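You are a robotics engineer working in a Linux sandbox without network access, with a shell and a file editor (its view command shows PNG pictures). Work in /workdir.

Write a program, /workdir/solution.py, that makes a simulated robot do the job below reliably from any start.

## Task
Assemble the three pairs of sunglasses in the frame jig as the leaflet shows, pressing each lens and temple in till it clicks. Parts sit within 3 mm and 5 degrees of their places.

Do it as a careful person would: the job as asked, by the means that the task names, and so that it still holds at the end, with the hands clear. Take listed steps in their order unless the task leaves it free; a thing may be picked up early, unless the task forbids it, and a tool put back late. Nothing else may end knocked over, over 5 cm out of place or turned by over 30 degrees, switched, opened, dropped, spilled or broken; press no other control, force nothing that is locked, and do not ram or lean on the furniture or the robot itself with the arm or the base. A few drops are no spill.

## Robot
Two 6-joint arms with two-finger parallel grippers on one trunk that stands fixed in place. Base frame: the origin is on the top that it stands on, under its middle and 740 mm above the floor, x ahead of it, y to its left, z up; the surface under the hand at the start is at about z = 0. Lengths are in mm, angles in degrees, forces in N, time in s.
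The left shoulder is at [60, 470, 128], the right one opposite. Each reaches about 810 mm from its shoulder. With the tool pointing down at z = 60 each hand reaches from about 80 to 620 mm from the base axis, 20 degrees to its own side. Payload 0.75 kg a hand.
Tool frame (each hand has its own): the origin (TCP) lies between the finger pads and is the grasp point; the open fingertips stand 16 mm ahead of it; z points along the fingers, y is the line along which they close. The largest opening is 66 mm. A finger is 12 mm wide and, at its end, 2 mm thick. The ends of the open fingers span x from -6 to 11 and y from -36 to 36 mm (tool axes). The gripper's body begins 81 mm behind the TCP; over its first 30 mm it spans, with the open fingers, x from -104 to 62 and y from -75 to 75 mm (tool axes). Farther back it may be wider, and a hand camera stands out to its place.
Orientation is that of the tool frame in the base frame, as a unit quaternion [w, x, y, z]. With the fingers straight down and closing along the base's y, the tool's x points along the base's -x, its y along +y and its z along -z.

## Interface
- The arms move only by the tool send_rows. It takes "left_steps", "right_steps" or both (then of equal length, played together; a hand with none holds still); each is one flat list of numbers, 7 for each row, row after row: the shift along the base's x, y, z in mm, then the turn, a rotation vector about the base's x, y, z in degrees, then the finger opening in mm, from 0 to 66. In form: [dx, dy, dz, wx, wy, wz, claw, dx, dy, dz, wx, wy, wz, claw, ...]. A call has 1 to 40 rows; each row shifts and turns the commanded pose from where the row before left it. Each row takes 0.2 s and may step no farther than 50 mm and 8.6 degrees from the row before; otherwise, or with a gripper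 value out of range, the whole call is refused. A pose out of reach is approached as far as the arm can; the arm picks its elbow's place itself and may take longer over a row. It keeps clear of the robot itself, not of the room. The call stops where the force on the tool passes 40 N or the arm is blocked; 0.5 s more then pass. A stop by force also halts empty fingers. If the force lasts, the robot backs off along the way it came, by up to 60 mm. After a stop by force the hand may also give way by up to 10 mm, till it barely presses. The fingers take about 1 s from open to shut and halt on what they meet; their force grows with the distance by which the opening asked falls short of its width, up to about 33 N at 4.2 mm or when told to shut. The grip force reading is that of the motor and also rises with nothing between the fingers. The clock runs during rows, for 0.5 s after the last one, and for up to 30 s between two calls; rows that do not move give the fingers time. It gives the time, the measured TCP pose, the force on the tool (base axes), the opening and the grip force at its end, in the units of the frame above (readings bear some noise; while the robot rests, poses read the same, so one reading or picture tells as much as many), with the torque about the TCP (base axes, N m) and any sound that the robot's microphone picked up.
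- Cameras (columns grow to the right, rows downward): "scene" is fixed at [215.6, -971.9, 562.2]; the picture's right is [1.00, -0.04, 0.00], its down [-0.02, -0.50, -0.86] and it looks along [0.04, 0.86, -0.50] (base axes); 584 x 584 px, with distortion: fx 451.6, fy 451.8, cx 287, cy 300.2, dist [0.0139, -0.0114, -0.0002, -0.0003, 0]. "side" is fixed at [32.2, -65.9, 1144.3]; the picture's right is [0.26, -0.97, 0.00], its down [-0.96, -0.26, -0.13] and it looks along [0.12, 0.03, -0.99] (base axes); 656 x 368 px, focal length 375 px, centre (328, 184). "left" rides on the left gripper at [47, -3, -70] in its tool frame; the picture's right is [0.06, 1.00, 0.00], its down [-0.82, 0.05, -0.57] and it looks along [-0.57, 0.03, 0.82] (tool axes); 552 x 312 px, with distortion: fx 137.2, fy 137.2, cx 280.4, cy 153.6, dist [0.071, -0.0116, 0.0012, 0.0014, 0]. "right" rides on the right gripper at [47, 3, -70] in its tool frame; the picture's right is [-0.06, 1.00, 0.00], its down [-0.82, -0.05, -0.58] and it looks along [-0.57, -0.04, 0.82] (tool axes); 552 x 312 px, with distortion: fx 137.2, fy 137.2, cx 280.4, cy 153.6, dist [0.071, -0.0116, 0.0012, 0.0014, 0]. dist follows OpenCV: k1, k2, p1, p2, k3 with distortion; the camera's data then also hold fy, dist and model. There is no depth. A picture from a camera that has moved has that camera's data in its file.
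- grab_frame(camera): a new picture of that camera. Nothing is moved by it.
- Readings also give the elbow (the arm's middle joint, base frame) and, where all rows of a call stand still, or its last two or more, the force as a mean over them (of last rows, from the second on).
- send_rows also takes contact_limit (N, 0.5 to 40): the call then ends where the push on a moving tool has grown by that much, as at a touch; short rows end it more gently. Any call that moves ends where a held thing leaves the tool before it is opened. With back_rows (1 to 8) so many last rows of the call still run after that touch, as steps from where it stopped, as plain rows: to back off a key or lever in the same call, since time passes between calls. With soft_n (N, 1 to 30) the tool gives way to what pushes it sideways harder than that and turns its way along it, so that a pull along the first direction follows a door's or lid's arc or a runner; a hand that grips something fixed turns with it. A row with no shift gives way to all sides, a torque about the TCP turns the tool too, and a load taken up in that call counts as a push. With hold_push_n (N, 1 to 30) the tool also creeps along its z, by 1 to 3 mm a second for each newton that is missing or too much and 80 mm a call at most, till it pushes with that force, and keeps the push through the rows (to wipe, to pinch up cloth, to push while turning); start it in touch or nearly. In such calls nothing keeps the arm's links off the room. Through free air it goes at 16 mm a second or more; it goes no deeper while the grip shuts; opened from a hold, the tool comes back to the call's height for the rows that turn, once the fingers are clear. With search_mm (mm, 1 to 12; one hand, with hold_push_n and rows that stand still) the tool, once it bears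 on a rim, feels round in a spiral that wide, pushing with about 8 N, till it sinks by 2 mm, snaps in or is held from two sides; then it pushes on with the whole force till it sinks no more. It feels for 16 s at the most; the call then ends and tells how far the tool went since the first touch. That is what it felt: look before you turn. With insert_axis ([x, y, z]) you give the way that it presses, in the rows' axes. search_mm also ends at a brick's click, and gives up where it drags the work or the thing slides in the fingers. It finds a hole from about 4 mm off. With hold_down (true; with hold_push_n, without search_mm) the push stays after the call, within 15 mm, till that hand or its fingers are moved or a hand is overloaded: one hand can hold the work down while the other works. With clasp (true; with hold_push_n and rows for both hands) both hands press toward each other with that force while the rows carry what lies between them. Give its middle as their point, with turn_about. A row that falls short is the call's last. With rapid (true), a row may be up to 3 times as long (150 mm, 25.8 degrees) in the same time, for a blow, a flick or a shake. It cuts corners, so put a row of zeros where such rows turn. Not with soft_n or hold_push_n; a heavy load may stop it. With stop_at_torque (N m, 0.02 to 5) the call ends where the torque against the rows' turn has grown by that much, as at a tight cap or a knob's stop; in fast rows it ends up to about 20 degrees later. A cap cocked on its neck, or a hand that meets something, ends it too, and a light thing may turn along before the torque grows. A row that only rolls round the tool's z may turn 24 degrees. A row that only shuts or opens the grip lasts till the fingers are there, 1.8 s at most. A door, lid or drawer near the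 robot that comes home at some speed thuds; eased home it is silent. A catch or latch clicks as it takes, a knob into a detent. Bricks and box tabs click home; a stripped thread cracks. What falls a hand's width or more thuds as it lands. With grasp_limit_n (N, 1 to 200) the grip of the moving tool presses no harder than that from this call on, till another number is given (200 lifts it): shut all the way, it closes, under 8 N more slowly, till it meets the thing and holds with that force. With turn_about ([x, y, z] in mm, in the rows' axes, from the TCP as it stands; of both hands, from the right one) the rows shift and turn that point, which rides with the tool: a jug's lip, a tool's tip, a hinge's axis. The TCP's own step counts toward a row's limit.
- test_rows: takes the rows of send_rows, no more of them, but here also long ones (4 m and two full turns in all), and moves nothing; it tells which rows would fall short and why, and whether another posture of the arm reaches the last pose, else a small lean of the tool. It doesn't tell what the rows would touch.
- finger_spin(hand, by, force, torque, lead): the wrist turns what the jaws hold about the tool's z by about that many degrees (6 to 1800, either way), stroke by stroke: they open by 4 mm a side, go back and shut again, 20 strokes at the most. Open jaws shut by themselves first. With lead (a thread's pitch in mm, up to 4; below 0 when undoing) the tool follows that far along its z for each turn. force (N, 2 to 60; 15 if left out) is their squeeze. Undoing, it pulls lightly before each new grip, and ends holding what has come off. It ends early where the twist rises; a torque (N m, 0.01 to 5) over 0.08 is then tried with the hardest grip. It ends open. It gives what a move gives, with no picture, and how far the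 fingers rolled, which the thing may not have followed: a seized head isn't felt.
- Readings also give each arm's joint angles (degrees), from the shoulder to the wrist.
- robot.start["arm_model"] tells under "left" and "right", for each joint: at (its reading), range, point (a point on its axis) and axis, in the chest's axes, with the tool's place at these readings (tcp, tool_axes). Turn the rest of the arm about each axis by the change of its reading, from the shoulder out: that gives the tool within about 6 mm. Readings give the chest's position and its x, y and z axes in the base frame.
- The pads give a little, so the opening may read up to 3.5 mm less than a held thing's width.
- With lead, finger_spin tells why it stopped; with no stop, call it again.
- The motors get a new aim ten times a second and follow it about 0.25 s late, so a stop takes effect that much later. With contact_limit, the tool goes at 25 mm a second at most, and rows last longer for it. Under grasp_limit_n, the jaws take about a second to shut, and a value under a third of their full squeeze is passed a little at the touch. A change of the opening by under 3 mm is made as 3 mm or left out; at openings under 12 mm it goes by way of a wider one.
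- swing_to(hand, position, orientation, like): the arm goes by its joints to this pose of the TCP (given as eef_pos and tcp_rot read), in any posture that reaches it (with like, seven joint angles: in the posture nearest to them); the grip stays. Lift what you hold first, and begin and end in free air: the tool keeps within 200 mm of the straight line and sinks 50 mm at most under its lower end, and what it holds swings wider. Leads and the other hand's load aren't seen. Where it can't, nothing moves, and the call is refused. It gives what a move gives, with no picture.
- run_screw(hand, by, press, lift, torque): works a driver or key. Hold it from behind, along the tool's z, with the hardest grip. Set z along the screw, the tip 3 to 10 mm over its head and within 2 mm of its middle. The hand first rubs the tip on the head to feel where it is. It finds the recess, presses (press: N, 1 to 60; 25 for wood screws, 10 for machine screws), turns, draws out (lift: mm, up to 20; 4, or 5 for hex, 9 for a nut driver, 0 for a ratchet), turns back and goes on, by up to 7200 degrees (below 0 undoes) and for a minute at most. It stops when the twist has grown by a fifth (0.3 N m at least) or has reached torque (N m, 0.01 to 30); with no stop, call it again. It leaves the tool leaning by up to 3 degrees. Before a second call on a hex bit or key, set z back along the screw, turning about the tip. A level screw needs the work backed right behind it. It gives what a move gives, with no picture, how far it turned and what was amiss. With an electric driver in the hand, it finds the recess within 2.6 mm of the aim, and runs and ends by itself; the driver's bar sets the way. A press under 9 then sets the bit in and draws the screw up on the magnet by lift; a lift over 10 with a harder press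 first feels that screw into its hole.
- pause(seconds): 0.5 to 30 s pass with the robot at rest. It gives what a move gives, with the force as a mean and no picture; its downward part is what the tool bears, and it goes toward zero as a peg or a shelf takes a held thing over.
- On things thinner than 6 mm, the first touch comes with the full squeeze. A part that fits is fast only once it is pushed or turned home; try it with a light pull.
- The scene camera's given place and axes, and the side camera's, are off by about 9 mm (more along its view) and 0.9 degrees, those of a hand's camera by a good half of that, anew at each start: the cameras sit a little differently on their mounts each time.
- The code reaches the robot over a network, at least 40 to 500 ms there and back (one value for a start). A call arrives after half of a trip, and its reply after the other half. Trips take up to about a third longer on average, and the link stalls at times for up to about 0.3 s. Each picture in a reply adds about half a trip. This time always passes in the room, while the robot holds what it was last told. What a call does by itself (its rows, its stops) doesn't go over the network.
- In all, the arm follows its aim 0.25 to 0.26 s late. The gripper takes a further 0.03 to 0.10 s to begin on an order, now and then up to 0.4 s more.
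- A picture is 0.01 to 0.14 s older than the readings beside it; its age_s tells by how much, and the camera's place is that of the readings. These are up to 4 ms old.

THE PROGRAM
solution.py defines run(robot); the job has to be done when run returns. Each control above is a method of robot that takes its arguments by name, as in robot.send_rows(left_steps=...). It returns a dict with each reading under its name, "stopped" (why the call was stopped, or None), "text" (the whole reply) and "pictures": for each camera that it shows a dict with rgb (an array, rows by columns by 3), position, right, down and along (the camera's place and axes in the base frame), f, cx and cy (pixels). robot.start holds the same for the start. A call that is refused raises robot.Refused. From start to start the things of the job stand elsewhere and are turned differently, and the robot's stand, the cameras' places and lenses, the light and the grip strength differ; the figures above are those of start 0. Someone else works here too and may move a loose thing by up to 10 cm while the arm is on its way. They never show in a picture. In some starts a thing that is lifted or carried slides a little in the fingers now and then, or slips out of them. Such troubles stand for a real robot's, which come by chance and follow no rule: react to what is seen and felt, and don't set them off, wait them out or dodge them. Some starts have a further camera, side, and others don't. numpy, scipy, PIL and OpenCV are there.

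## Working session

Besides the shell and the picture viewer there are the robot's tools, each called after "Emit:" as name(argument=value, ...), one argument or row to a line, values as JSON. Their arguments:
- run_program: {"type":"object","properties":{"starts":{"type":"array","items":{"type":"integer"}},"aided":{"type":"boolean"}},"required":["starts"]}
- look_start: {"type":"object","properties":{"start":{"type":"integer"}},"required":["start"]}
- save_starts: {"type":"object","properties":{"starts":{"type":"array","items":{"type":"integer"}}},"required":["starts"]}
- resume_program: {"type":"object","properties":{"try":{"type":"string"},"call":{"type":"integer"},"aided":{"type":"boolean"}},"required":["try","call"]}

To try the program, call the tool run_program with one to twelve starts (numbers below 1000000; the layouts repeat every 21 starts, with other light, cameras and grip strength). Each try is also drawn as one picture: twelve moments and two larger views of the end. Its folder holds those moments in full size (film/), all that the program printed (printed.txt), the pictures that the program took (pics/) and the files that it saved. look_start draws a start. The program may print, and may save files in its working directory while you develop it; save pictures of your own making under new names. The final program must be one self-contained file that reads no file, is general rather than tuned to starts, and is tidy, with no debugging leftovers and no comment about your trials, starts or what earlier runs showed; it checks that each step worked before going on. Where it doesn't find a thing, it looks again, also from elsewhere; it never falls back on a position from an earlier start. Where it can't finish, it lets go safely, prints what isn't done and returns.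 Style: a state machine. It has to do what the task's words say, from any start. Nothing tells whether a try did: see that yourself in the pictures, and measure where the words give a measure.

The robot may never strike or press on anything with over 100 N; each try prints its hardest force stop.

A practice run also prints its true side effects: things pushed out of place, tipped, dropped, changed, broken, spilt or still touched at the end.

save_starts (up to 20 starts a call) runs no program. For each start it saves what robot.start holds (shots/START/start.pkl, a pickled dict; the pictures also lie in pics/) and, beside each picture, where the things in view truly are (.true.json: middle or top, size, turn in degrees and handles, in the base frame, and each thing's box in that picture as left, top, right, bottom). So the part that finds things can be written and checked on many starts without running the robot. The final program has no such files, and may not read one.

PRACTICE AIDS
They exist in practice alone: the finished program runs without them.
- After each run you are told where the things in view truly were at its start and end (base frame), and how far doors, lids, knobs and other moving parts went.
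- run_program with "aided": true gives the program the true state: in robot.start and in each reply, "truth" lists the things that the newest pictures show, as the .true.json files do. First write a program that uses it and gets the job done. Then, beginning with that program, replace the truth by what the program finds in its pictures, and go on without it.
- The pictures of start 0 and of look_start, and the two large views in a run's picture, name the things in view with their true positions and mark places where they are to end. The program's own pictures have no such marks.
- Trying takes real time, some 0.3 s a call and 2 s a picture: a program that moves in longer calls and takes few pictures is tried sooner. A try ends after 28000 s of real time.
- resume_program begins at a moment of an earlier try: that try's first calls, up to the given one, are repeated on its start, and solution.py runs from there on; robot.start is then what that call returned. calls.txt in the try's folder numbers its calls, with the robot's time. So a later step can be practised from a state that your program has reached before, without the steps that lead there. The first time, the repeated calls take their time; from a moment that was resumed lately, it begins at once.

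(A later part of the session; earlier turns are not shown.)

```bash
cd /workdir; r=$(ls runs | tail -1); cut -c1-140 runs/$r/dev.txt | head -80; grep err runs/$r/dev.txt | tail -24
```

```text
[220] black 1 [ 0.   -1.33 -0.51  0.03 -0.01  0.01  0.18  0.91  0.48  0.19  0.2   0.21  0.    0.    0.  ]
[220]       expect [ 0.03  0.15  0.06 -0.15  0.25  0.23] [-0.81 -0.12  0.73]
[221]       moved  [ 0.19  0.02  0.04 -0.27 -0.04  0.32]
[221] 20 err [-1.5   0.54  3.53]
[221]       expect [-0.27  0.35  0.05  0.17  0.46 -0.5 ] [ 3.6  -1.75 -2.87]
[222]       moved  [-0.19  0.17  0.02  0.21  0.24 -0.51]
[222] 19 err [-0.43 -0.06  3.13]
[222]       expect [-0.01  0.25  0.04  0.37  0.04 -0.37] [-0.49  0.63 -1.28]
[223]       moved  [-0.05  0.16  0.07  0.43  0.05 -0.51]
[223] 18 err [-0.09 -0.28  2.6 ]
[223]       expect [-0.    0.21  0.04  0.35  0.03 -0.33] [-0.02  0.24 -1.38]
[224]       moved  [-0.03  0.37  0.01  0.5   0.04 -0.52]
[224] 17 err [ 0.15 -0.4   0.33]
[224]       expect [ 0.02  0.08  0.04  0.34  0.   -0.28] [-0.78  0.53 -1.24]
[225]       moved  [-0.    0.08 -0.02  0.12  0.01 -0.13]
[225] 16 err [ 0.26 -0.3   0.83]
[225]       expect [ 0.04  0.17  0.03  0.44 -0.   -0.36] [-0.21  0.58 -1.02]
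[226]       moved  [-0.01  0.14  0.08  0.44  0.02 -0.5 ]
[226] 15 err [ 0.29 -0.42  0.4 ]
[226]       expect [ 0.03  0.03  0.03  0.03 -0.01 -0.01] [0. 0. 0.]
[227]       moved  [ 0.    0.01  0.05  0.13  0.   -0.14]
[227] 14 err [ 0.2  -0.53  1.09]
[227]       expect [ 0.03  0.03  0.02  0.   -0.01  0.02] [0. 0. 0.]
[228]       moved  [ 0.04  0.01 -0.03 -0.3  -0.09  0.3 ]
[228] 13 err [-0.02 -0.64  1.66]
[228]       expect [ 0.02  0.14  0.02  0.41  0.01 -0.34] [ 0.18  0.14 -1.11]
[229]       moved  [ 0.01  0.09  0.06  0.34  0.05 -0.25]
[229] 12 err [-0.29 -0.62  1.85]
[229]       expect [ 0.02  0.13  0.02  0.37  0.01 -0.44] [ 0.24 -0.17 -1.08]
[230]       moved  [-0.01  0.02 -0.01  0.28  0.02 -0.37]
[230] 11 err [ 0.02 -0.34  3.07]
[230]       expect [ 0.02  0.27  0.01  0.35  0.01 -0.36] [ 0.21  0.52 -1.35]
[231]       moved  [ 0.    0.13 -0.03  0.22  0.01 -0.24]
[231] 10 err [ 0.13 -0.15  3.15]
[231]       expect [ 0.02  0.41 -0.01  0.47  0.01 -0.48] [ 0.31  0.91 -1.9 ]
[232]       moved  [-0.02  0.42 -0.06  0.25  0.08 -0.25]
[232] 9 err [ 0.1  -0.2   0.58]
[232] [-0.05 -1.04 -0.43  0.06  0.04  0.02  0.21  0.97  0.46  0.14  0.22  0.16 -0.14 -0.18 -0.13]
[235] red 1 [-0.04 -1.01 -0.57  0.07  0.01  0.03  0.21  0.97  0.51  0.14  0.21  0.16  0.    0.    0.  ]
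[235]       expect [-0.1   0.04  0.05  0.64  0.   -0.69] [ 2.56 -2.86 -1.17]
[236]       moved  [-0.16  0.11  0.17  0.28 -0.12 -0.54]
[236] 20 err [ 0.25 -1.82 -2.19]
[236]       expect [ 0.08  0.03  0.05  0.16 -0.09 -0.01] [-2.49  2.43 -0.53]
[237]       moved  [ 0.06  0.02  0.05 -0.03 -0.09  0.19]
[237] 19 err [-0.26 -1.68 -1.92]
[237]       expect [ 0.03  0.03  0.04  0.11 -0.03 -0.04] [0. 0. 0.]
[238]       moved  [-0.03  0.09 -0.1  -0.05  0.22  0.03]
[238] 18 err [-0.59 -1.78 -1.41]
[238]       expect [ 0.03  0.03  0.06  0.1  -0.08 -0.03] [0. 0. 0.]
[239]       moved  [ 0.02  0.    0.08  0.08 -0.05 -0.1 ]
[239] 17 err [-0.77 -1.78 -0.82]
[239]       expect [ 0.01  0.03  0.04  0.12 -0.01 -0.12] [ 0.63 -0.67 -0.69]
[240]       moved  [ 0.03  0.09  0.13  0.12 -0.12 -0.02]
[240] 16 err [-1.16 -1.85 -1.56]
[240]       expect [ 0.01  0.03  0.03  0.02  0.02 -0.07] [0. 0. 0.]
[241]       moved  [ 0.01  0.05 -0.15 -0.37  0.08  0.27]
[241] 15 err [-1.18 -1.97 -0.89]
[241]       expect [ 0.03  0.03  0.02  0.48 -0.15 -0.43] [-1.19  1.07 -1.5 ]
[242]       moved  [-0.02  0.07 -0.07  0.18  0.12 -0.18]
[242] 14 err [-1.31 -1.68  0.14]
[242]       expect [ 0.02  0.12  0.02  0.33 -0.16 -0.33] [ 0.63 -0.27 -0.92]
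[243]       moved  [ 0.02  0.12 -0.01  0.12 -0.06 -0.15]
[243] 13 err [-1.29 -1.49  0.03]
[243]       expect [ 0.02  0.03  0.02  0.18 -0.07 -0.15] [0. 0. 0.]
[244]       moved  [ 0.04 -0.06  0.24  0.28 -0.26 -0.2 ]
[244] 12 err [-1.33 -1.46  0.62]
[244]       expect [ 0.02  0.06  0.   -0.    0.01 -0.01] [0. 0. 0.]
[245]       moved  [ 0.01  0.08  0.01  0.09 -0.04 -0.12]
[245] 11 err [-1.31 -1.37  0.81]
[245]       expect [ 0.01  0.03  0.02  0.04  0.01 -0.15] [ 0.08 -0.48 -1.14]
[246]       moved  [-0.02  0.14 -0.21 -0.16  0.2   0.05]
[246] 10 err [-1.36 -1.3   1.31]
[246]       expect [ 0.04  0.09  0.02  0.31 -0.21 -0.28] [-0.92  1.1  -1.25]
[247]       moved  [ 0.03  0.17  0.18  0.3  -0.21 -0.35]
[247] 9 err [-1.53 -1.36 -0.34]
[247] [-0.   -1.17 -0.46  0.13 -0.01  0.03  0.21  0.89  0.18  0.09  0.08  0.1  -0.22  0.06  0.18]
[250] brown -1 [ 0.   -1.33 -0.24  0.16 -0.02  0.03  0.21  0.95  0.2   0.1   0.09  0.1   0.    0.    0.  ]
[250]       expect [0.03 0.33 0.01 0.07 0.02 0.02] [-0.38  0.89  1.91]
[251]       moved  [ 0.17  0.03  0.1   0.09 -0.11 -0.02]
[251] 20 err [-1.52  1.11  4.6 ]
[251] 20 err [-1.52  1.11  4.6 ]
[252] 19 err [ 0.34 -1.27  0.5 ]
[253] 18 err [ 0.33 -0.69 -0.59]
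[254] 17 err [ 0.23 -0.69  0.3 ]
[255] 16 err [ 0.11 -0.76 -0.57]
[256] 15 err [ 0.11 -0.66  0.32]
[257] 14 err [0.04 0.15 1.45]
[258] 13 err [0.06 0.12 0.42]
[259] 12 err [0.22 0.12 1.21]
[260] 11 err [0.22 0.02 2.11]
[261] 10 err [ 0.14 -0.02  3.  ]
[262] 9 err [ 0.14 -0.02  3.9 ]
[266] 20 err [0.68 0.26 0.87]
[267] 19 err [ 0.11 -0.19  1.34]
[268] 18 err [-0.09 -0.19  2.23]
[269] 17 err [-0.14 -0.17  3.12]
[270] 16 err [-0.24 -0.28  4.01]
[271] 15 err [-0.34 -0.28  4.91]
[272] 14 err [-0.34 -0.28  5.81]
[273] 13 err [-0.44 -0.28  6.8 ]
[274] 12 err [-0.61 -0.34  7.7 ]
[275] 11 err [-0.5  -0.54  8.49]
[276] 10 err [-0.6  -0.54  9.49]
[277] 9 err [-0.6  -0.55 10.39]
```

```bash
cd /workdir && ls && wc -l src/*
```

```text
G.pkl
__pycache__
al_005_start20.pkl
al_005_start5.pkl
ba.py
cal.pkl
dev.py
fing.pkl
fing1.py
fing2.py
fing3.py
fing4.py
fing80.pkl
fingx.pkl
front.pkl
geo.py
harness.py
jig3.py
jigmap.pkl
jigmap.py
jigmap2.py
kin1.py
lens.pkl
lib.py
m_front.py
m_lens.py
m_temple.py
mk.py
p1.py
p2.py
p3.py
p4.py
p5.py
p6.py
p7.py
p8.py
p9.py
p_common.py
p_exp.py
p_ins.py
pics
runs
shots
solution.py
src
src_v5
start0
t1.py
t10.py
t11.py
t12.py
t13.py
t14.py
t15.py
t16.py
t17.py
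t18.py
t19.py
t2.py
t20.py
t21.py
t22.py
t23.py
t24.py
t3.py
t4.py
t5.py
t6.py
t7.py
t8.py
t9.py
temple.pkl
util.py
v
views.pkl
  134 src/a_geometry.py
  148 src/b_models.py
  288 src/c_vision.py
  225 src/d_arm.py
   86 src/e_calibration.py
  124 src/f_room.py
  144 src/g_finding.py
   64 src/h_handling.py
 1213 total
```

```bash
cd /workdir && cat src/a_geometry.py src/b_models.py
```

```text
import copy
import itertools

import cv2
import numpy as np
from scipy.optimize import least_squares
from scipy.spatial import cKDTree
from scipy.spatial.transform import Rotation


# ---------------------------------------------------------------- poses (mm, degrees)

def frame(rotation=np.eye(3), position=(0, 0, 0)):
    pose = np.eye(4)
    pose[:3, :3], pose[:3, 3] = rotation, position
    return pose


def shift(x=0.0, y=0.0, z=0.0):
    return frame(position=(x, y, z))


def turn(axis, angle):
    c, s = np.cos(np.radians(angle)), np.sin(np.radians(angle))
    j, k = (axis + 1) % 3, (axis + 2) % 3
    pose = np.eye(4)
    pose[j, j], pose[j, k], pose[k, j], pose[k, k] = c, -s, s, c
    return pose


def rx(angle):
    return turn(0, angle)


def ry(angle):
    return turn(1, angle)


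def rz(angle):
    return turn(2, angle)


def inverse(pose):
    return frame(pose[:3, :3].T, -pose[:3, :3].T @ pose[:3, 3])


def carry(pose, points):
    return np.asarray(points, float) @ pose[:3, :3].T + pose[:3, 3]


def nudged(pose, step):
    """The pose shifted by step[:3] and turned by step[3:] about its own origin, in outer axes."""
    spin = cv2.Rodrigues(np.radians(np.asarray(step[3:6], float)))[0]
    return frame(spin @ pose[:3, :3], pose[:3, 3] + step[:3])


def difference(goal, pose):
    """The step with which nudged() takes pose to goal."""
    spin = Rotation.from_matrix(goal[:3, :3] @ pose[:3, :3].T).as_rotvec(degrees=True)
    return np.r_[goal[:3, 3] - pose[:3, 3], spin]


def heading(vector):
    return np.degrees(np.arctan2(vector[1], vector[0]))


def norm(vectors):
    return np.linalg.norm(vectors, axis=-1)


def unit(vectors):
    return vectors / np.maximum(norm(vectors)[..., None], 1e-9)


def box(xs, ys, zs):
    return np.array(list(itertools.product(xs, ys, zs)), float)


def information(*spreads):
    return np.diag(1 / np.square(np.array(spreads, float)))


# ---------------------------------------------------------------- arm kinematics

UPPER_ARM, ELBOW_OFFSET, FOREARM, HAND = 300.0, 60.0, 300.0, 199.8
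JOINT_LOW = np.array([-170, -98, 14, -165, 12, -168.0])
JOINT_HIGH = np.array([170, 66, 170, 165, 121, 168.0])
DOWN = ry(180)
FLANGE = ry(90)


def links(shoulder, q):
    """Frames at the elbow, the wrist and the tool."""
    elbow = frame(position=shoulder) @ rz(q[0]) @ ry(q[1]) @ shift(ELBOW_OFFSET, 0, UPPER_ARM)
    wrist = elbow @ ry(q[2] - 90) @ shift(FOREARM) @ rx(q[3]) @ ry(q[4]) @ rx(q[5])
    return elbow, wrist, wrist @ shift(HAND) @ FLANGE


def forward(shoulder, q):
    return links(shoulder, q)[2]


def backward(shoulder, pose):
    """Joint angles for a tool pose, elbow up and wrist bent down; None out of reach."""
    wrist = pose[:3, 3] - HAND * pose[:3, 2] - shoulder
    upper, span = np.hypot(UPPER_ARM, ELBOW_OFFSET), norm(wrist)
    if not 20 < span < upper + FOREARM:
        return None
    crank = np.degrees(np.arctan2(ELBOW_OFFSET, UPPER_ARM))
    at_shoulder = np.degrees(np.arccos((upper**2 + span**2 - FOREARM**2) / (2 * upper * span)))
    at_elbow = np.degrees(np.arccos((upper**2 + FOREARM**2 - span**2) / (2 * upper * FOREARM)))
    q1 = heading(wrist)
    q2 = heading([wrist[2], norm(wrist[:2])]) - at_shoulder - crank
    q3 = 180 - at_elbow + crank
    m = (rz(q1) @ ry(q2 + q3 - 90))[:3, :3].T @ pose[:3, :3] @ FLANGE[:3, :3].T
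    q5 = np.degrees(np.arccos(np.clip(m[0, 0], -1, 1)))
    return np.array([q1, q2, q3, heading([-m[2, 0], m[1, 0]]), q5, heading([m[0, 2], m[0, 1]])])


def jacobian(shoulder, q):
    """Shift (mm) and turn (degrees) of the tool for a degree of each joint."""
    pose = forward(shoulder, q)
    return np.array([difference(forward(shoulder, q + 0.001 * step), pose) for step in np.eye(6)]).T / 0.001


def between(start, goal, count):
    """Poses evenly spaced on the straight way, the goal included."""
    step = difference(goal, start)
    return [nudged(start, step * k / count) for k in range(1, count + 1)]


def steps_needed(start, goal, length, angle):
    step = difference(goal, start)
    return int(np.ceil(max(norm(step[:3]) / length, norm(step[3:]) / angle, 1e-6)))
# ---------------------------------------------------------------- shapes of the things

def oval(harmonics, angles):
    """Points of a closed curve given by the Fourier terms of its radius."""
    radius = harmonics[0] + sum(c * np.cos(k * angles) + s * np.sin(k * angles)
                                for k, (c, s) in enumerate(harmonics[1:], 1))
    return np.c_[radius * np.cos(angles), radius * np.sin(angles)]


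def level(points, height):
    return np.c_[points, np.full(len(points), height)]


def prism(profile, ys):
    """Corners of an (x, z) profile drawn out along y."""
    return np.array([(x, y, z) for y in ys for x, z in profile], float)


def tube(sections):
    """Convex pieces between a row of cross-sections."""
    return [np.r_[a, b] for a, b in zip(sections, sections[1:])]


def mirrored(pieces, side):
    return [piece * [1, side, 1] for piece in pieces]


def skin(xs, ys, zs, spacing):
    """Points on the faces of a box."""
    points = box(*[np.linspace(a, b, int(np.ceil((b - a) / spacing)) + 1) for a, b in (xs, ys, zs)])
    return points[((points == points.min(0)) | (points == points.max(0))).any(1)]


# The jig's frame: origin at mat level under the middle station, x towards the fronts' top edge.
JIG_TOP, EYE_CENTRE = 12.0, 34.5
STATIONS = {"red": 80.0, "brown": 0.0, "black": -80.0}
LENS_COLOURS = {"red": "grey", "brown": "orange", "black": "green"}
PRINTED_EYE = (27.67, (0, 0.72), (-2.32, -0.37), (-1.57, 0.01), (-0.89, 0.01), (0.47, -0.12), (0.28, 0.08), (0.1, 0))
JIG_PLATE = box((-125.3, 122.7), (-97, 97), (0, JIG_TOP))
SEATS = [box((station - 1, station + 23), (65 * side, 78 * side), (JIG_TOP, 20))
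         for station in STATIONS.values() for side in (1, -1)]

POST_TOP, POSTS = 23.3, box((-76, 0, 76), (-37, 37), [0])
TRAY = [box((-105, 105), (-68, 68), (0, 6))] + [box((-10, 10), (-10, 10), (6, POST_TOP)) + post for post in POSTS]
REST = [box((-115, 115), (-80, 80), (0, 6.5))] + [box((-108, 108), (y - 3.5, y + 3.5), (6, 18)) for y in (-58, -11, 11, 58)]
HOLDER = [box((-100, 100), (-40, 40), (0, 34))]
LEAFLET, LEAFLET_LEAN = [box((0, 60), (-210, 210), (0, 290))], 22.0
TRUNK = [box((-80, 62), (-62, 62), (0, 40)), box((-80, 35), (-35, 35), (0, 700))]
PEDESTAL = [box((-200, 102), (-102, 102), (0, 14)), box((-60, 60), (-60, 60), (0, 170))]


def printed_lines():
    angles = np.linspace(0, 2 * np.pi, 44, endpoint=False)
    ring, ahead = oval(PRINTED_EYE, angles), oval(PRINTED_EYE, angles + 0.01)
    points, tangents = [], []
    for station, side in itertools.product(STATIONS.values(), (-1, 1)):
        points.append(level((ring + [station, EYE_CENTRE]) * [1, side], JIG_TOP))
        tangents.append(level(unit(ahead - ring) * [1, side], 0))
    return np.concatenate(points), np.concatenate(tangents)


# A front lies on its face, its left eye at +y. A lens has the axes of its front.
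EYE = (20.08, (-0.6, 0.71), (-2.73, -0.43), (-1.29, -0.03), (-0.74, 0.12), (0.55, -0.14), (0.44, 0.08), (0.14, 0))
AROUND = np.linspace(0, 2 * np.pi, 29)
RIM_TOP, LENS_THICKNESS, SOCKET_MOUTH = 5.7, 2.5, np.array([10.9, 66.4, 11.8])


def eye_ring(outward):
    """The edge of the left eye's opening, moved outward by some millimetres."""
    normals = unit(oval(EYE, AROUND + 0.01) - oval(EYE, AROUND - 0.01))[:, ::-1] * [1, -1]
    return oval(EYE, AROUND) + normals * np.reshape(outward, (-1, 1))


def front_pieces():
    wall = 6.46 + 0.98 * np.cos(AROUND) + 0.28 * np.cos(2 * AROUND) - 0.19 * np.cos(3 * AROUND)
    profile = [(0, 0.7), (0.9, 0), (wall - 1, 0), (wall, 3.1), (wall, 4.8),
               (wall - 0.85, RIM_TOP), (1.8, RIM_TOP), (0, 2.4)]
    rim = np.stack([level(eye_ring(outward) + [0, EYE_CENTRE], z) for outward, z in profile], 1)
    bridge = [prism([(x + 3 * np.cos(a), 3 + 3.6 * np.sin(a)) for a in np.radians(np.arange(0, 360, 45))], [y])
              for x, y in ((11.2, 0), (10.9, 4), (9.5, 9.5))]
    hinge = [box((5.6, 16.2), (62.5, 70.3), (0, SOCKET_MOUTH[2])), box((5.6, 16.2), (60, 62.5), (0, 6.5))]
    nose_pad = np.array([(-4.9, 8.9, 10.5), (-9.1, 12.2, 8.3), (-0.5, 6.9, 7.3), (-9, 9.8, 7.5), (0, 9.5, 5), (-15, 14, 5)])
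    half = tube(rim) + tube(bridge) + hinge + [nose_pad]
    return half + mirrored(half, -1)


def front_spine():
    half = np.r_[level(eye_ring(3.3)[1:] + [0, EYE_CENTRE], 3), [(11, 2.5, 3), (11, 66.5, 3), (11, 66.5, 8)]]
    return np.r_[half, half * [1, -1, 1]]


def lens_pieces(side):
    ring = eye_ring(0.6)
    return mirrored([np.r_[level(ring, 0), level(ring, LENS_THICKNESS)]], side)


def lens_spine(side):
    return level(np.r_[eye_ring(-3)[1:], 0.65 * eye_ring(0)[1::2]] * [1, side], 1.2)


# A temple stands on its plug, its hook towards -x. Knots of the right one: x, y, z, half width, half thickness.
TEMPLE = np.array([(0, 0, 12, 4.2, 1.6), (0, 0, 35, 3.8, 1.6), (0, 0, 60, 3.3, 1.5), (0.4, 1, 82, 2.8, 1.4),
                   (-0.5, 2.1, 94, 2.65, 1.35), (-4.1, 3.4, 105, 2.55, 1.4), (-8.9, 4.3, 113.5, 2.9, 1.5),
                   (-13.8, 5.2, 120, 3.35, 1.5), (-24.6, 7, 132.5, 3.95, 1.7), (-32.9, 8.9, 142, 3.7, 1.8)])
PLUG_LENGTH = 6.0


def temple_pieces(side):
    across = unit(np.gradient(TEMPLE[:, :3] * [1, 0, 1], axis=0))[:, ::-1] * [1, 0, -1]
    octagon = [(1, 0.45), (0.7, 1), (-0.7, 1), (-1, 0.45), (-1, -0.45), (-0.7, -1), (0.7, -1), (1, -0.45)]
    arm = np.stack([TEMPLE[:, :3] + u * across * TEMPLE[:, 3:4] + v * TEMPLE[:, 4:] * [0, 1, 0] for u, v in octagon], 1)
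    metal = [box((-2.8, 2.8), (-1.3, 1.3), (0, PLUG_LENGTH)), box((-4.3, 4.3), (-2.3, 2.3), (PLUG_LENGTH, 12))]
    return mirrored(metal + tube(arm), -side)


def temple_spine(side):
    heights = np.arange(2, 143, 3.5)
    return np.stack([np.interp(heights, np.r_[0, TEMPLE[:, 2]], np.r_[0, TEMPLE[:, k]]) for k in range(3)], 1) * [1, -side, 1]


# The hand, in the tool's frame.
FINGERTIP, SHUT_OVERLAP, PAD_MIDDLE = 16.9, 2.1, 3.6
FINGER = [
    np.r_[box((-1.44, 8.58), (-0.13, 1.82), [FINGERTIP]),
          [(-31.2, 8.29, -65.8), (13.2, 8.29, -65.8), (18.7, 23.92, -33.7), (-15.4, 23.92, -29.8), (14.6, 23.92, -65.8)]],
    prism([(17.7, -58.7), (21.2, -58.0), (23.9, -56.4), (25.4, -54.8), (26.5, -52.9), (27.1, -50.8),
           (27.4, -48.3), (26.9, -45.5), (25.4, -42.5), (16.6, -33.2)], (12, 26.51)),
    box((-0.4, 19.6), (12, 26.51), (-71.8, -54.8)),
]
FINGER_SKIN = np.r_[
    np.concatenate([skin((-1.5 - 0.36 * back, 8.6 + 0.2 * back), (0.1 * back, 1.8 + 0.47 * back),
                         (FINGERTIP - back,) * 2, 3.5 + 0.2 * back) for back in (0, 3, 7, 12, 18, 26, 35, 45)]),
    skin((-31, 28), (8, 27), (-70, -38), 16), skin((-26, 26), (0, 42), (-84, -68), 18)]
HAND_BOXES = [((-30, 30), (-75, 75), (-111, -81)), ((30, 62), (-14, 14), (-96, -64)),
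              ((-106, -52), (-23, 23), (-145, -95)), ((-52, -30), (-18, 18), (-145, -111)),
              ((-30, 30), (-30, 30), (-222, -111))]
HAND_SKIN = np.concatenate([skin(*limits, 16) for limits in HAND_BOXES])
FOREARM_SKIN = skin((40, FOREARM), (-32, 32), (-25, 25), 26)


def fingers(opening):
    half = (opening if opening > 0.3 else -SHUT_OVERLAP) / 2
    return [(piece + [0, half, 0]) * [1, side, 1] for side in (1, -1) for piece in FINGER]


def finger_skin(opening):
    half = FINGER_SKIN + [0, opening / 2, 0]
    return np.r_[half, half * [1, -1, 1]]
```

```bash
cd /workdir && cat src/c_vision.py
```

```text
# ---------------------------------------------------------------- pictures

def whole(image):
    """Mask of all of a picture but its border."""
    return np.pad(np.ones((image.shape[0] - 4, image.shape[1] - 4), np.uint8), 2)


class Shot:
    """A picture with its lens; pose is the camera's best known pose in the base frame."""

    def __init__(self, picture):
        self.rgb = np.asarray(picture["rgb"], np.float32)
        self.focal = np.array([picture["f"], picture.get("fy", picture["f"])])
        self.centre = np.array([picture["cx"], picture["cy"]])
        self.distortion = np.array(picture.get("dist", np.zeros(5)), float)
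        u, _, v = np.linalg.svd(np.array([picture[k] for k in ("right", "down", "along")]).T)
        self.pose = frame(u @ v, picture["position"])
        self.free = whole(self.rgb)

    def flat(self, points):
        """Points on the ideal picture plane at distance 1."""
        local = (points - self.pose[:3, 3]) @ self.pose[:3, :3]
        return local[..., :2] / np.maximum(local[..., 2:], 1.0)

    def bend(self, flat):
        k1, k2, p1, p2, k3 = self.distortion
        x, y = np.clip(flat[..., 0], -30, 30), np.clip(flat[..., 1], -30, 30)
        r2 = np.minimum(x * x + y * y, 5.0)
        gain = 1 + r2 * (k1 + r2 * (k2 + r2 * k3))
        bent = np.stack([x * gain + 2 * p1 * x * y + p2 * (r2 + 2 * x * x),
                         y * gain + 2 * p2 * x * y + p1 * (r2 + 2 * y * y)], -1)
        return bent * self.focal + self.centre

    def pixels(self, points):
        return self.bend(self.flat(points))

    def sample(self, pixels, image=None):
        """Values at a two-dimensional array of pixels."""
        image = self.rgb if image is None else image
        return cv2.remap(image, pixels.astype(np.float32), None, cv2.INTER_LINEAR)

    def sees(self, pixels, mask=None):
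        mask = self.free if mask is None else mask
        column = np.clip(np.rint(pixels[..., 0]), 0, mask.shape[1] - 1).astype(int)
        row = np.clip(np.rint(pixels[..., 1]), 0, mask.shape[0] - 1).astype(int)
        return mask[row, column] > 0

    def cover(self, pieces, pose, margin=0):
        """Mask of the pixels that convex pieces cover."""
        mask = np.zeros_like(self.free)
        steps = np.linspace(0, 1, 4, endpoint=False)[:, None]
        for piece in pieces:
            flat = np.clip(self.flat(carry(pose, piece)), -30, 30).astype(np.float32)
            hull = cv2.convexHull(flat)[:, 0]
            rim = hull[:, None] + steps * (np.roll(hull, -1, 0) - hull)[:, None]
            cv2.fillPoly(mask, [np.rint(self.bend(rim.reshape(-1, 2))).astype(np.int32)], 1)
        return cv2.dilate(mask, np.ones((2 * margin + 1,) * 2, np.uint8))


def greenness(rgb):
    return rgb[..., 1] - 0.65 * rgb[..., 0] - 0.35 * rgb[..., 2]


def is_mat(rgb):
    return greenness(rgb) > 0.2 * rgb[..., 1] + 4


# ---------------------------------------------------------------- fitting models to pictures

def outline_edges(shot, pieces, corners, spacing):
    """Places on the outline of a union of convex pieces: two corners each and the first one's share."""
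    flat = (np.clip(shot.flat(corners), -4, 4) * shot.focal).astype(np.float32)
    low = flat.min(0) - 3
    canvas = np.zeros(np.ceil(2 * (flat.max(0) + 3 - low))[::-1].astype(int), np.uint8)
    starts, ends, first = [], [], 0
    for piece in pieces:
        hull = first + cv2.convexHull(flat[first:first + len(piece)], returnPoints=False)[:, 0]
        cv2.fillConvexPoly(canvas, np.rint(32 * (flat[hull] - low)).astype(np.int32), 1, shift=4)
        starts.append(hull)
        ends.append(np.roll(hull, -1))
        first += len(piece)
    starts, ends = np.concatenate(starts), np.concatenate(ends)
    marks = np.cumsum(norm(flat[ends] - flat[starts])) / spacing
    places = np.arange(0.5, marks[-1])
    edge = np.searchsorted(marks, places)
    share = ((marks[edge] - places) / np.diff(marks, prepend=0)[edge])[:, None]
    a, b = starts[edge], ends[edge]
    along = unit(flat[b] - flat[a])
    beside = share * flat[a] + (1 - share) * flat[b] + 1.3 * along[:, ::-1] * [1, -1]
    column, row = np.rint(2 * (beside - low)).astype(int).T
    keep = (canvas[row, column] == 0) & (np.abs(flat[np.c_[a, b]]).max((1, 2)) < 3.9 * shot.focal[0])
    return a[keep], b[keep], share[keep]


def silhouette(shot, pieces, pose, spacing=3.0):
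    """Points on the outline of a union of convex pieces, with tangents that run clockwise."""
    corners = carry(pose, np.concatenate(pieces))
    a, b, share = outline_edges(shot, pieces, corners, spacing)
    return share * corners[a] + (1 - share) * corners[b], unit(corners[b] - corners[a])


def search_lines(shot, points, tangents, kind, reach, mask=None):
    """Candidate edges on short lines across an outline: their offsets (pixels) and strengths.

    Kinds: a "dark" thing on any ground, a "pale" thing on the mat, a thin printed "line".
    """
    pixels = shot.pixels(points)
    slopes = np.stack([shot.pixels(points + 0.1 * axis) - pixels for axis in np.eye(3)], -1) * 10
    along = unit(np.einsum("nij,nj->ni", slopes, tangents))
    across = along[:, ::-1] * [1, -1]
    keep = shot.sees(pixels + 2 * across, mask) & shot.sees(pixels - 2 * across, mask)
    points, pixels, slopes, along, across = (a[keep] for a in (points, pixels, slopes, along, across))
    if len(points) == 0:
        return None
    offsets = np.arange(-reach - 3, reach + 3.1, 0.5)
    lines = pixels[:, None] + offsets[:, None] * across[:, None]
    colours = sum(shot.sample(lines + side * along[:, None]) for side in (-1, 0, 1)) / 3
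    colours = cv2.GaussianBlur(colours, (7, 1), 1.0)
    light = colours[..., 1]
    if kind == "line":
        flanks = np.minimum(light[:, :-8], light[:, 8:])
        signal = (light[:, :-8] + light[:, 8:] - 2 * light[:, 4:-4]) / (flanks + 20) / 0.06
        signal = signal * (flanks > light[:, 4:-4]) * ~is_mat(colours[:, 4:-4])
    else:
        green, on_mat = greenness(colours), is_mat(colours[:, 8:])
        signal = (green[:, 5:-3] - green[:, 3:-5]) / (0.12 * np.maximum(green[:, 8:], 0) + 1.5) * on_mat
        if kind == "dark":
            signal += (light[:, 5:-3] - light[:, 3:-5]) / (0.1 * light[:, 8:] + 3) * ~on_mat
    before, middle, after = signal[:, :-2], signal[:, 1:-1], signal[:, 2:]
    peak = (middle > before) & (middle >= after) & (middle > 0.4) & shot.sees(lines[:, 5:-5], mask)
    fine = 0.25 * (after - before) / np.maximum(2 * middle - before - after, 1e-6)
    strength = np.where(peak, middle**2 / (middle**2 + 1), 0)
    return points, np.einsum("ni,nij->nj", across, slopes), offsets[5:-5] + peak * fine, strength


class Model:
    """A rigid thing: convex pieces with an outline of some kind, and printed lines."""

    def __init__(self, pieces, kind="dark", lines=None, spacing=3.0):
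        self.pieces, self.kind, self.lines, self.spacing = pieces, kind, lines, spacing

    def observe(self, shot, pose, reach, mask=None):
        """Groups of search lines, each with whether its outline may look swollen by blur."""
        outline = silhouette(shot, self.pieces, pose, self.spacing)
        groups = [(search_lines(shot, *outline, self.kind, reach, mask), 1.0)]
        if self.lines is not None:
            points, tangents = carry(pose, self.lines[0]), self.lines[1] @ pose[:3, :3].T
            groups.append((search_lines(shot, points, tangents, "line", reach, mask), 0.0))
        return [(*group, swells) for group, swells in groups if group is not None]


class Fit:
    def __init__(self, pose, score=0.0, count=0, certainty=np.zeros((6, 6))):
        self.pose, self.score, self.count, self.certainty = pose, score, count, certainty


def fit(observe, pose, prior, widths=(4, 2, 1, 0.7), centre=None):
    """Pose at which a model's outline lies on the pictures' edges, drawn towards a prior.

    observe(pose, reach) gives the groups of search lines; widths (pixels) go from coarse to fine.
    The score is the share of the outline that found an edge.
    """
    centre = pose if centre is None else centre
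    result = Fit(pose)
    for width in widths:
        groups = observe(pose, np.ceil(2.2 * width + 0.4))
        if sum(len(group[0]) for group in groups) < 8:
            return Fit(pose)
        points, slopes, offsets, strength = (np.concatenate([g[k] for g in groups]) for k in range(4))
        swelling = np.concatenate([np.tile(g[4] * row, (len(g[0]), 1))
                                   for g, row in zip(groups, np.eye(len(groups)))])
        jacobian = np.c_[slopes, np.radians(np.cross(points - pose[:3, 3], slopes)), swelling]
        pull = np.eye(jacobian.shape[1]) * 30
        pull[:6, :6] = prior
        goal = np.r_[difference(centre, pose), np.zeros(len(groups))]
        step = np.zeros(len(goal))
        for _ in range(5):
            near = strength * np.exp(-0.5 * ((offsets - (jacobian @ step)[:, None]) / width) ** 2)
            total = near.sum(1)
            target = (near * offsets).sum(1) / (total + 1e-9)
            found = total / (total + 0.15)
            weighted = jacobian.T * (found / width**2)
            normal = weighted @ jacobian
            step = np.linalg.solve(normal + pull, weighted @ target + pull @ goal)
        pose = nudged(pose, step)
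        result = Fit(pose, float(np.minimum(found / 0.8, 1).mean()), len(points), normal[:6, :6])
    return result


# ---------------------------------------------------------------- searching in views from above

class Chart:
    """A level grid of cells on which pictures are laid out as if seen from straight above."""

    def __init__(self, xs, ys, cell):
        self.cell = cell
        self.grid = np.stack(np.meshgrid(np.arange(*xs, cell), np.arange(*ys, cell), indexing="ij"), -1)

    def points(self, height):
        return np.dstack([self.grid, np.full(self.grid.shape[:2], height)])

    def view(self, shot, height, image=None):
        """The picture's values at the cells, and which cells it shows."""
        pixels = shot.pixels(self.points(height))
        return shot.sample(pixels, image), shot.sees(pixels)

    def sweep(self, layers, stamps, yaws):
        """Best score and its yaw at each cell; each layer has a stamp of points and weights."""
        best, best_yaw = np.full(self.grid.shape[:2], -np.inf), np.zeros(self.grid.shape[:2])
        for yaw in yaws:
            total = 0
            for layer, (points, weights) in zip(layers, stamps):
                cells = np.rint(points @ rz(yaw)[:2, :2].T / self.cell).astype(int)
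                reach = np.abs(cells).max(0)
                kernel = np.zeros(2 * reach + 1, np.float32)
                np.add.at(kernel, tuple((cells + reach).T), weights)
                total = total + cv2.filter2D(np.float32(layer), -1, kernel, borderType=cv2.BORDER_CONSTANT)
            best, best_yaw = np.maximum(best, total), np.where(total > best, yaw, best_yaw)
        return best, best_yaw

    def peaks(self, score, yaw, count, apart):
        """The highest peaks, each as its score and a pose on the mat."""
        size = 2 * int(apart / self.cell) + 1
        rows, columns = np.nonzero(score >= cv2.dilate(score, np.ones((size, size), np.uint8)))
        order = np.argsort(-score[rows, columns])[:count]
        return [(score[r, c], shift(*self.grid[r, c]) @ rz(yaw[r, c])) for r, c in zip(rows[order], columns[order])]


def edge_stamp(corners, band):
    """Stamp of a rectangle: plus just inside its edges, minus just outside."""
    low, high = corners[:, :2].min(0), corners[:, :2].max(0)
    points = box(*[np.arange(a - band, b + band, 1.5) for a, b in zip(low, high)], [0])[:, :2]
    depth = np.minimum(points - low, high - points).min(1)
    rim = np.abs(depth) < band
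    return points[rim], np.sign(depth[rim]) / rim.sum()


def paleness(rgb):
    """1 on the white and grey fixtures, -1 on the mat, 0 on the rest."""
    mat = is_mat(rgb)
    return np.where(mat, -1.0, (rgb.min(-1) > 100) * 1.0)


def find_fingers(shot, opening):
    """Coarse shift of the fingers from their nominal place before the camera, by the edges of their tips."""
    points, tangents = silhouette(shot, fingers(opening), np.eye(4), 2.5)
    near_tip = (points[:, 2] > -12) | ((points[:, 0] < -2) & (points[:, 2] > -25))
    points, tangents = points[near_tip], tangents[near_tip]
    across = 1.3 * unit(np.cross(tangents, points - shot.pose[:3, 3]))
    light = np.log(cv2.GaussianBlur(shot.rgb[..., 1], None, 1.2) + 10)
    sideways = np.arange(-16, 16.1, 1.6)
    shifts = box(sideways, sideways, np.arange(-30, 30.1, 2.0)) @ shot.pose[:3, :3].T
    moved = points + shifts[:, None]
    contrast = shot.sample(shot.pixels(moved + across), light) - shot.sample(shot.pixels(moved - across), light)
    return shift(*shifts[np.clip(contrast, -0.4, 0.4).sum(1).argmax()])


def fit_fingers(shots, pose):
    """Pose of the fingers in pictures whose poses are given in the tool's frame."""
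    def observe(pose, reach):
        groups = []
        for shot in shots:
            points, tangents = silhouette(shot, fingers(shot.opening), pose, 4.0)
            blade = points[:, 2] - pose[2, 3] > -53
            groups.append(search_lines(shot, points[blade], tangents[blade], "dark", reach))
        return [(*group, 1.0) for group in groups if group is not None]
    return fit(observe, pose, information(5, 5, 5, 0.6, 0.6, 0.6), (5, 4, 3, 2, 1, 0.7, 0.7), np.eye(4))


def fit_jig(shot, guess):
    return fit(lambda pose, reach: JIG.observe(shot, pose, reach), guess,
               information(15, 15, 12, 3, 3, 4), (4, 3, 2, 1.5, 1, 0.7))


def find_jig(shot):
    """Fit of the jig anywhere in a picture."""
    chart = Chart((-280, 320), (-400, 400), 3.0)
    rgb, seen = chart.view(shot, JIG_TOP + 3)
    blue = (rgb[..., 2] - rgb[..., 0] > 0.35 * rgb[..., 2] + 5) & (rgb[..., 2] > 1.1 * rgb[..., 1])
    seats = np.concatenate([box(station + np.arange(-1, 24, 3), side * np.arange(66, 79, 3), [0])[:, :2]
                            for station in STATIONS.values() for side in (-1, 1)])
    score, yaw = chart.sweep([paleness(rgb) * seen, blue & seen],
                             [edge_stamp(JIG_PLATE, 12), (seats, 1.5 / len(seats))], np.arange(-24, 25, 2))
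    fits = [fit_jig(shot, guess) for _, guess in chart.peaks(score, yaw, 2, 30)]
    return max(fits, key=lambda found: found.score * (found.count > 150))


JIG = Model([JIG_PLATE], "pale", printed_lines(), 6.0)
```

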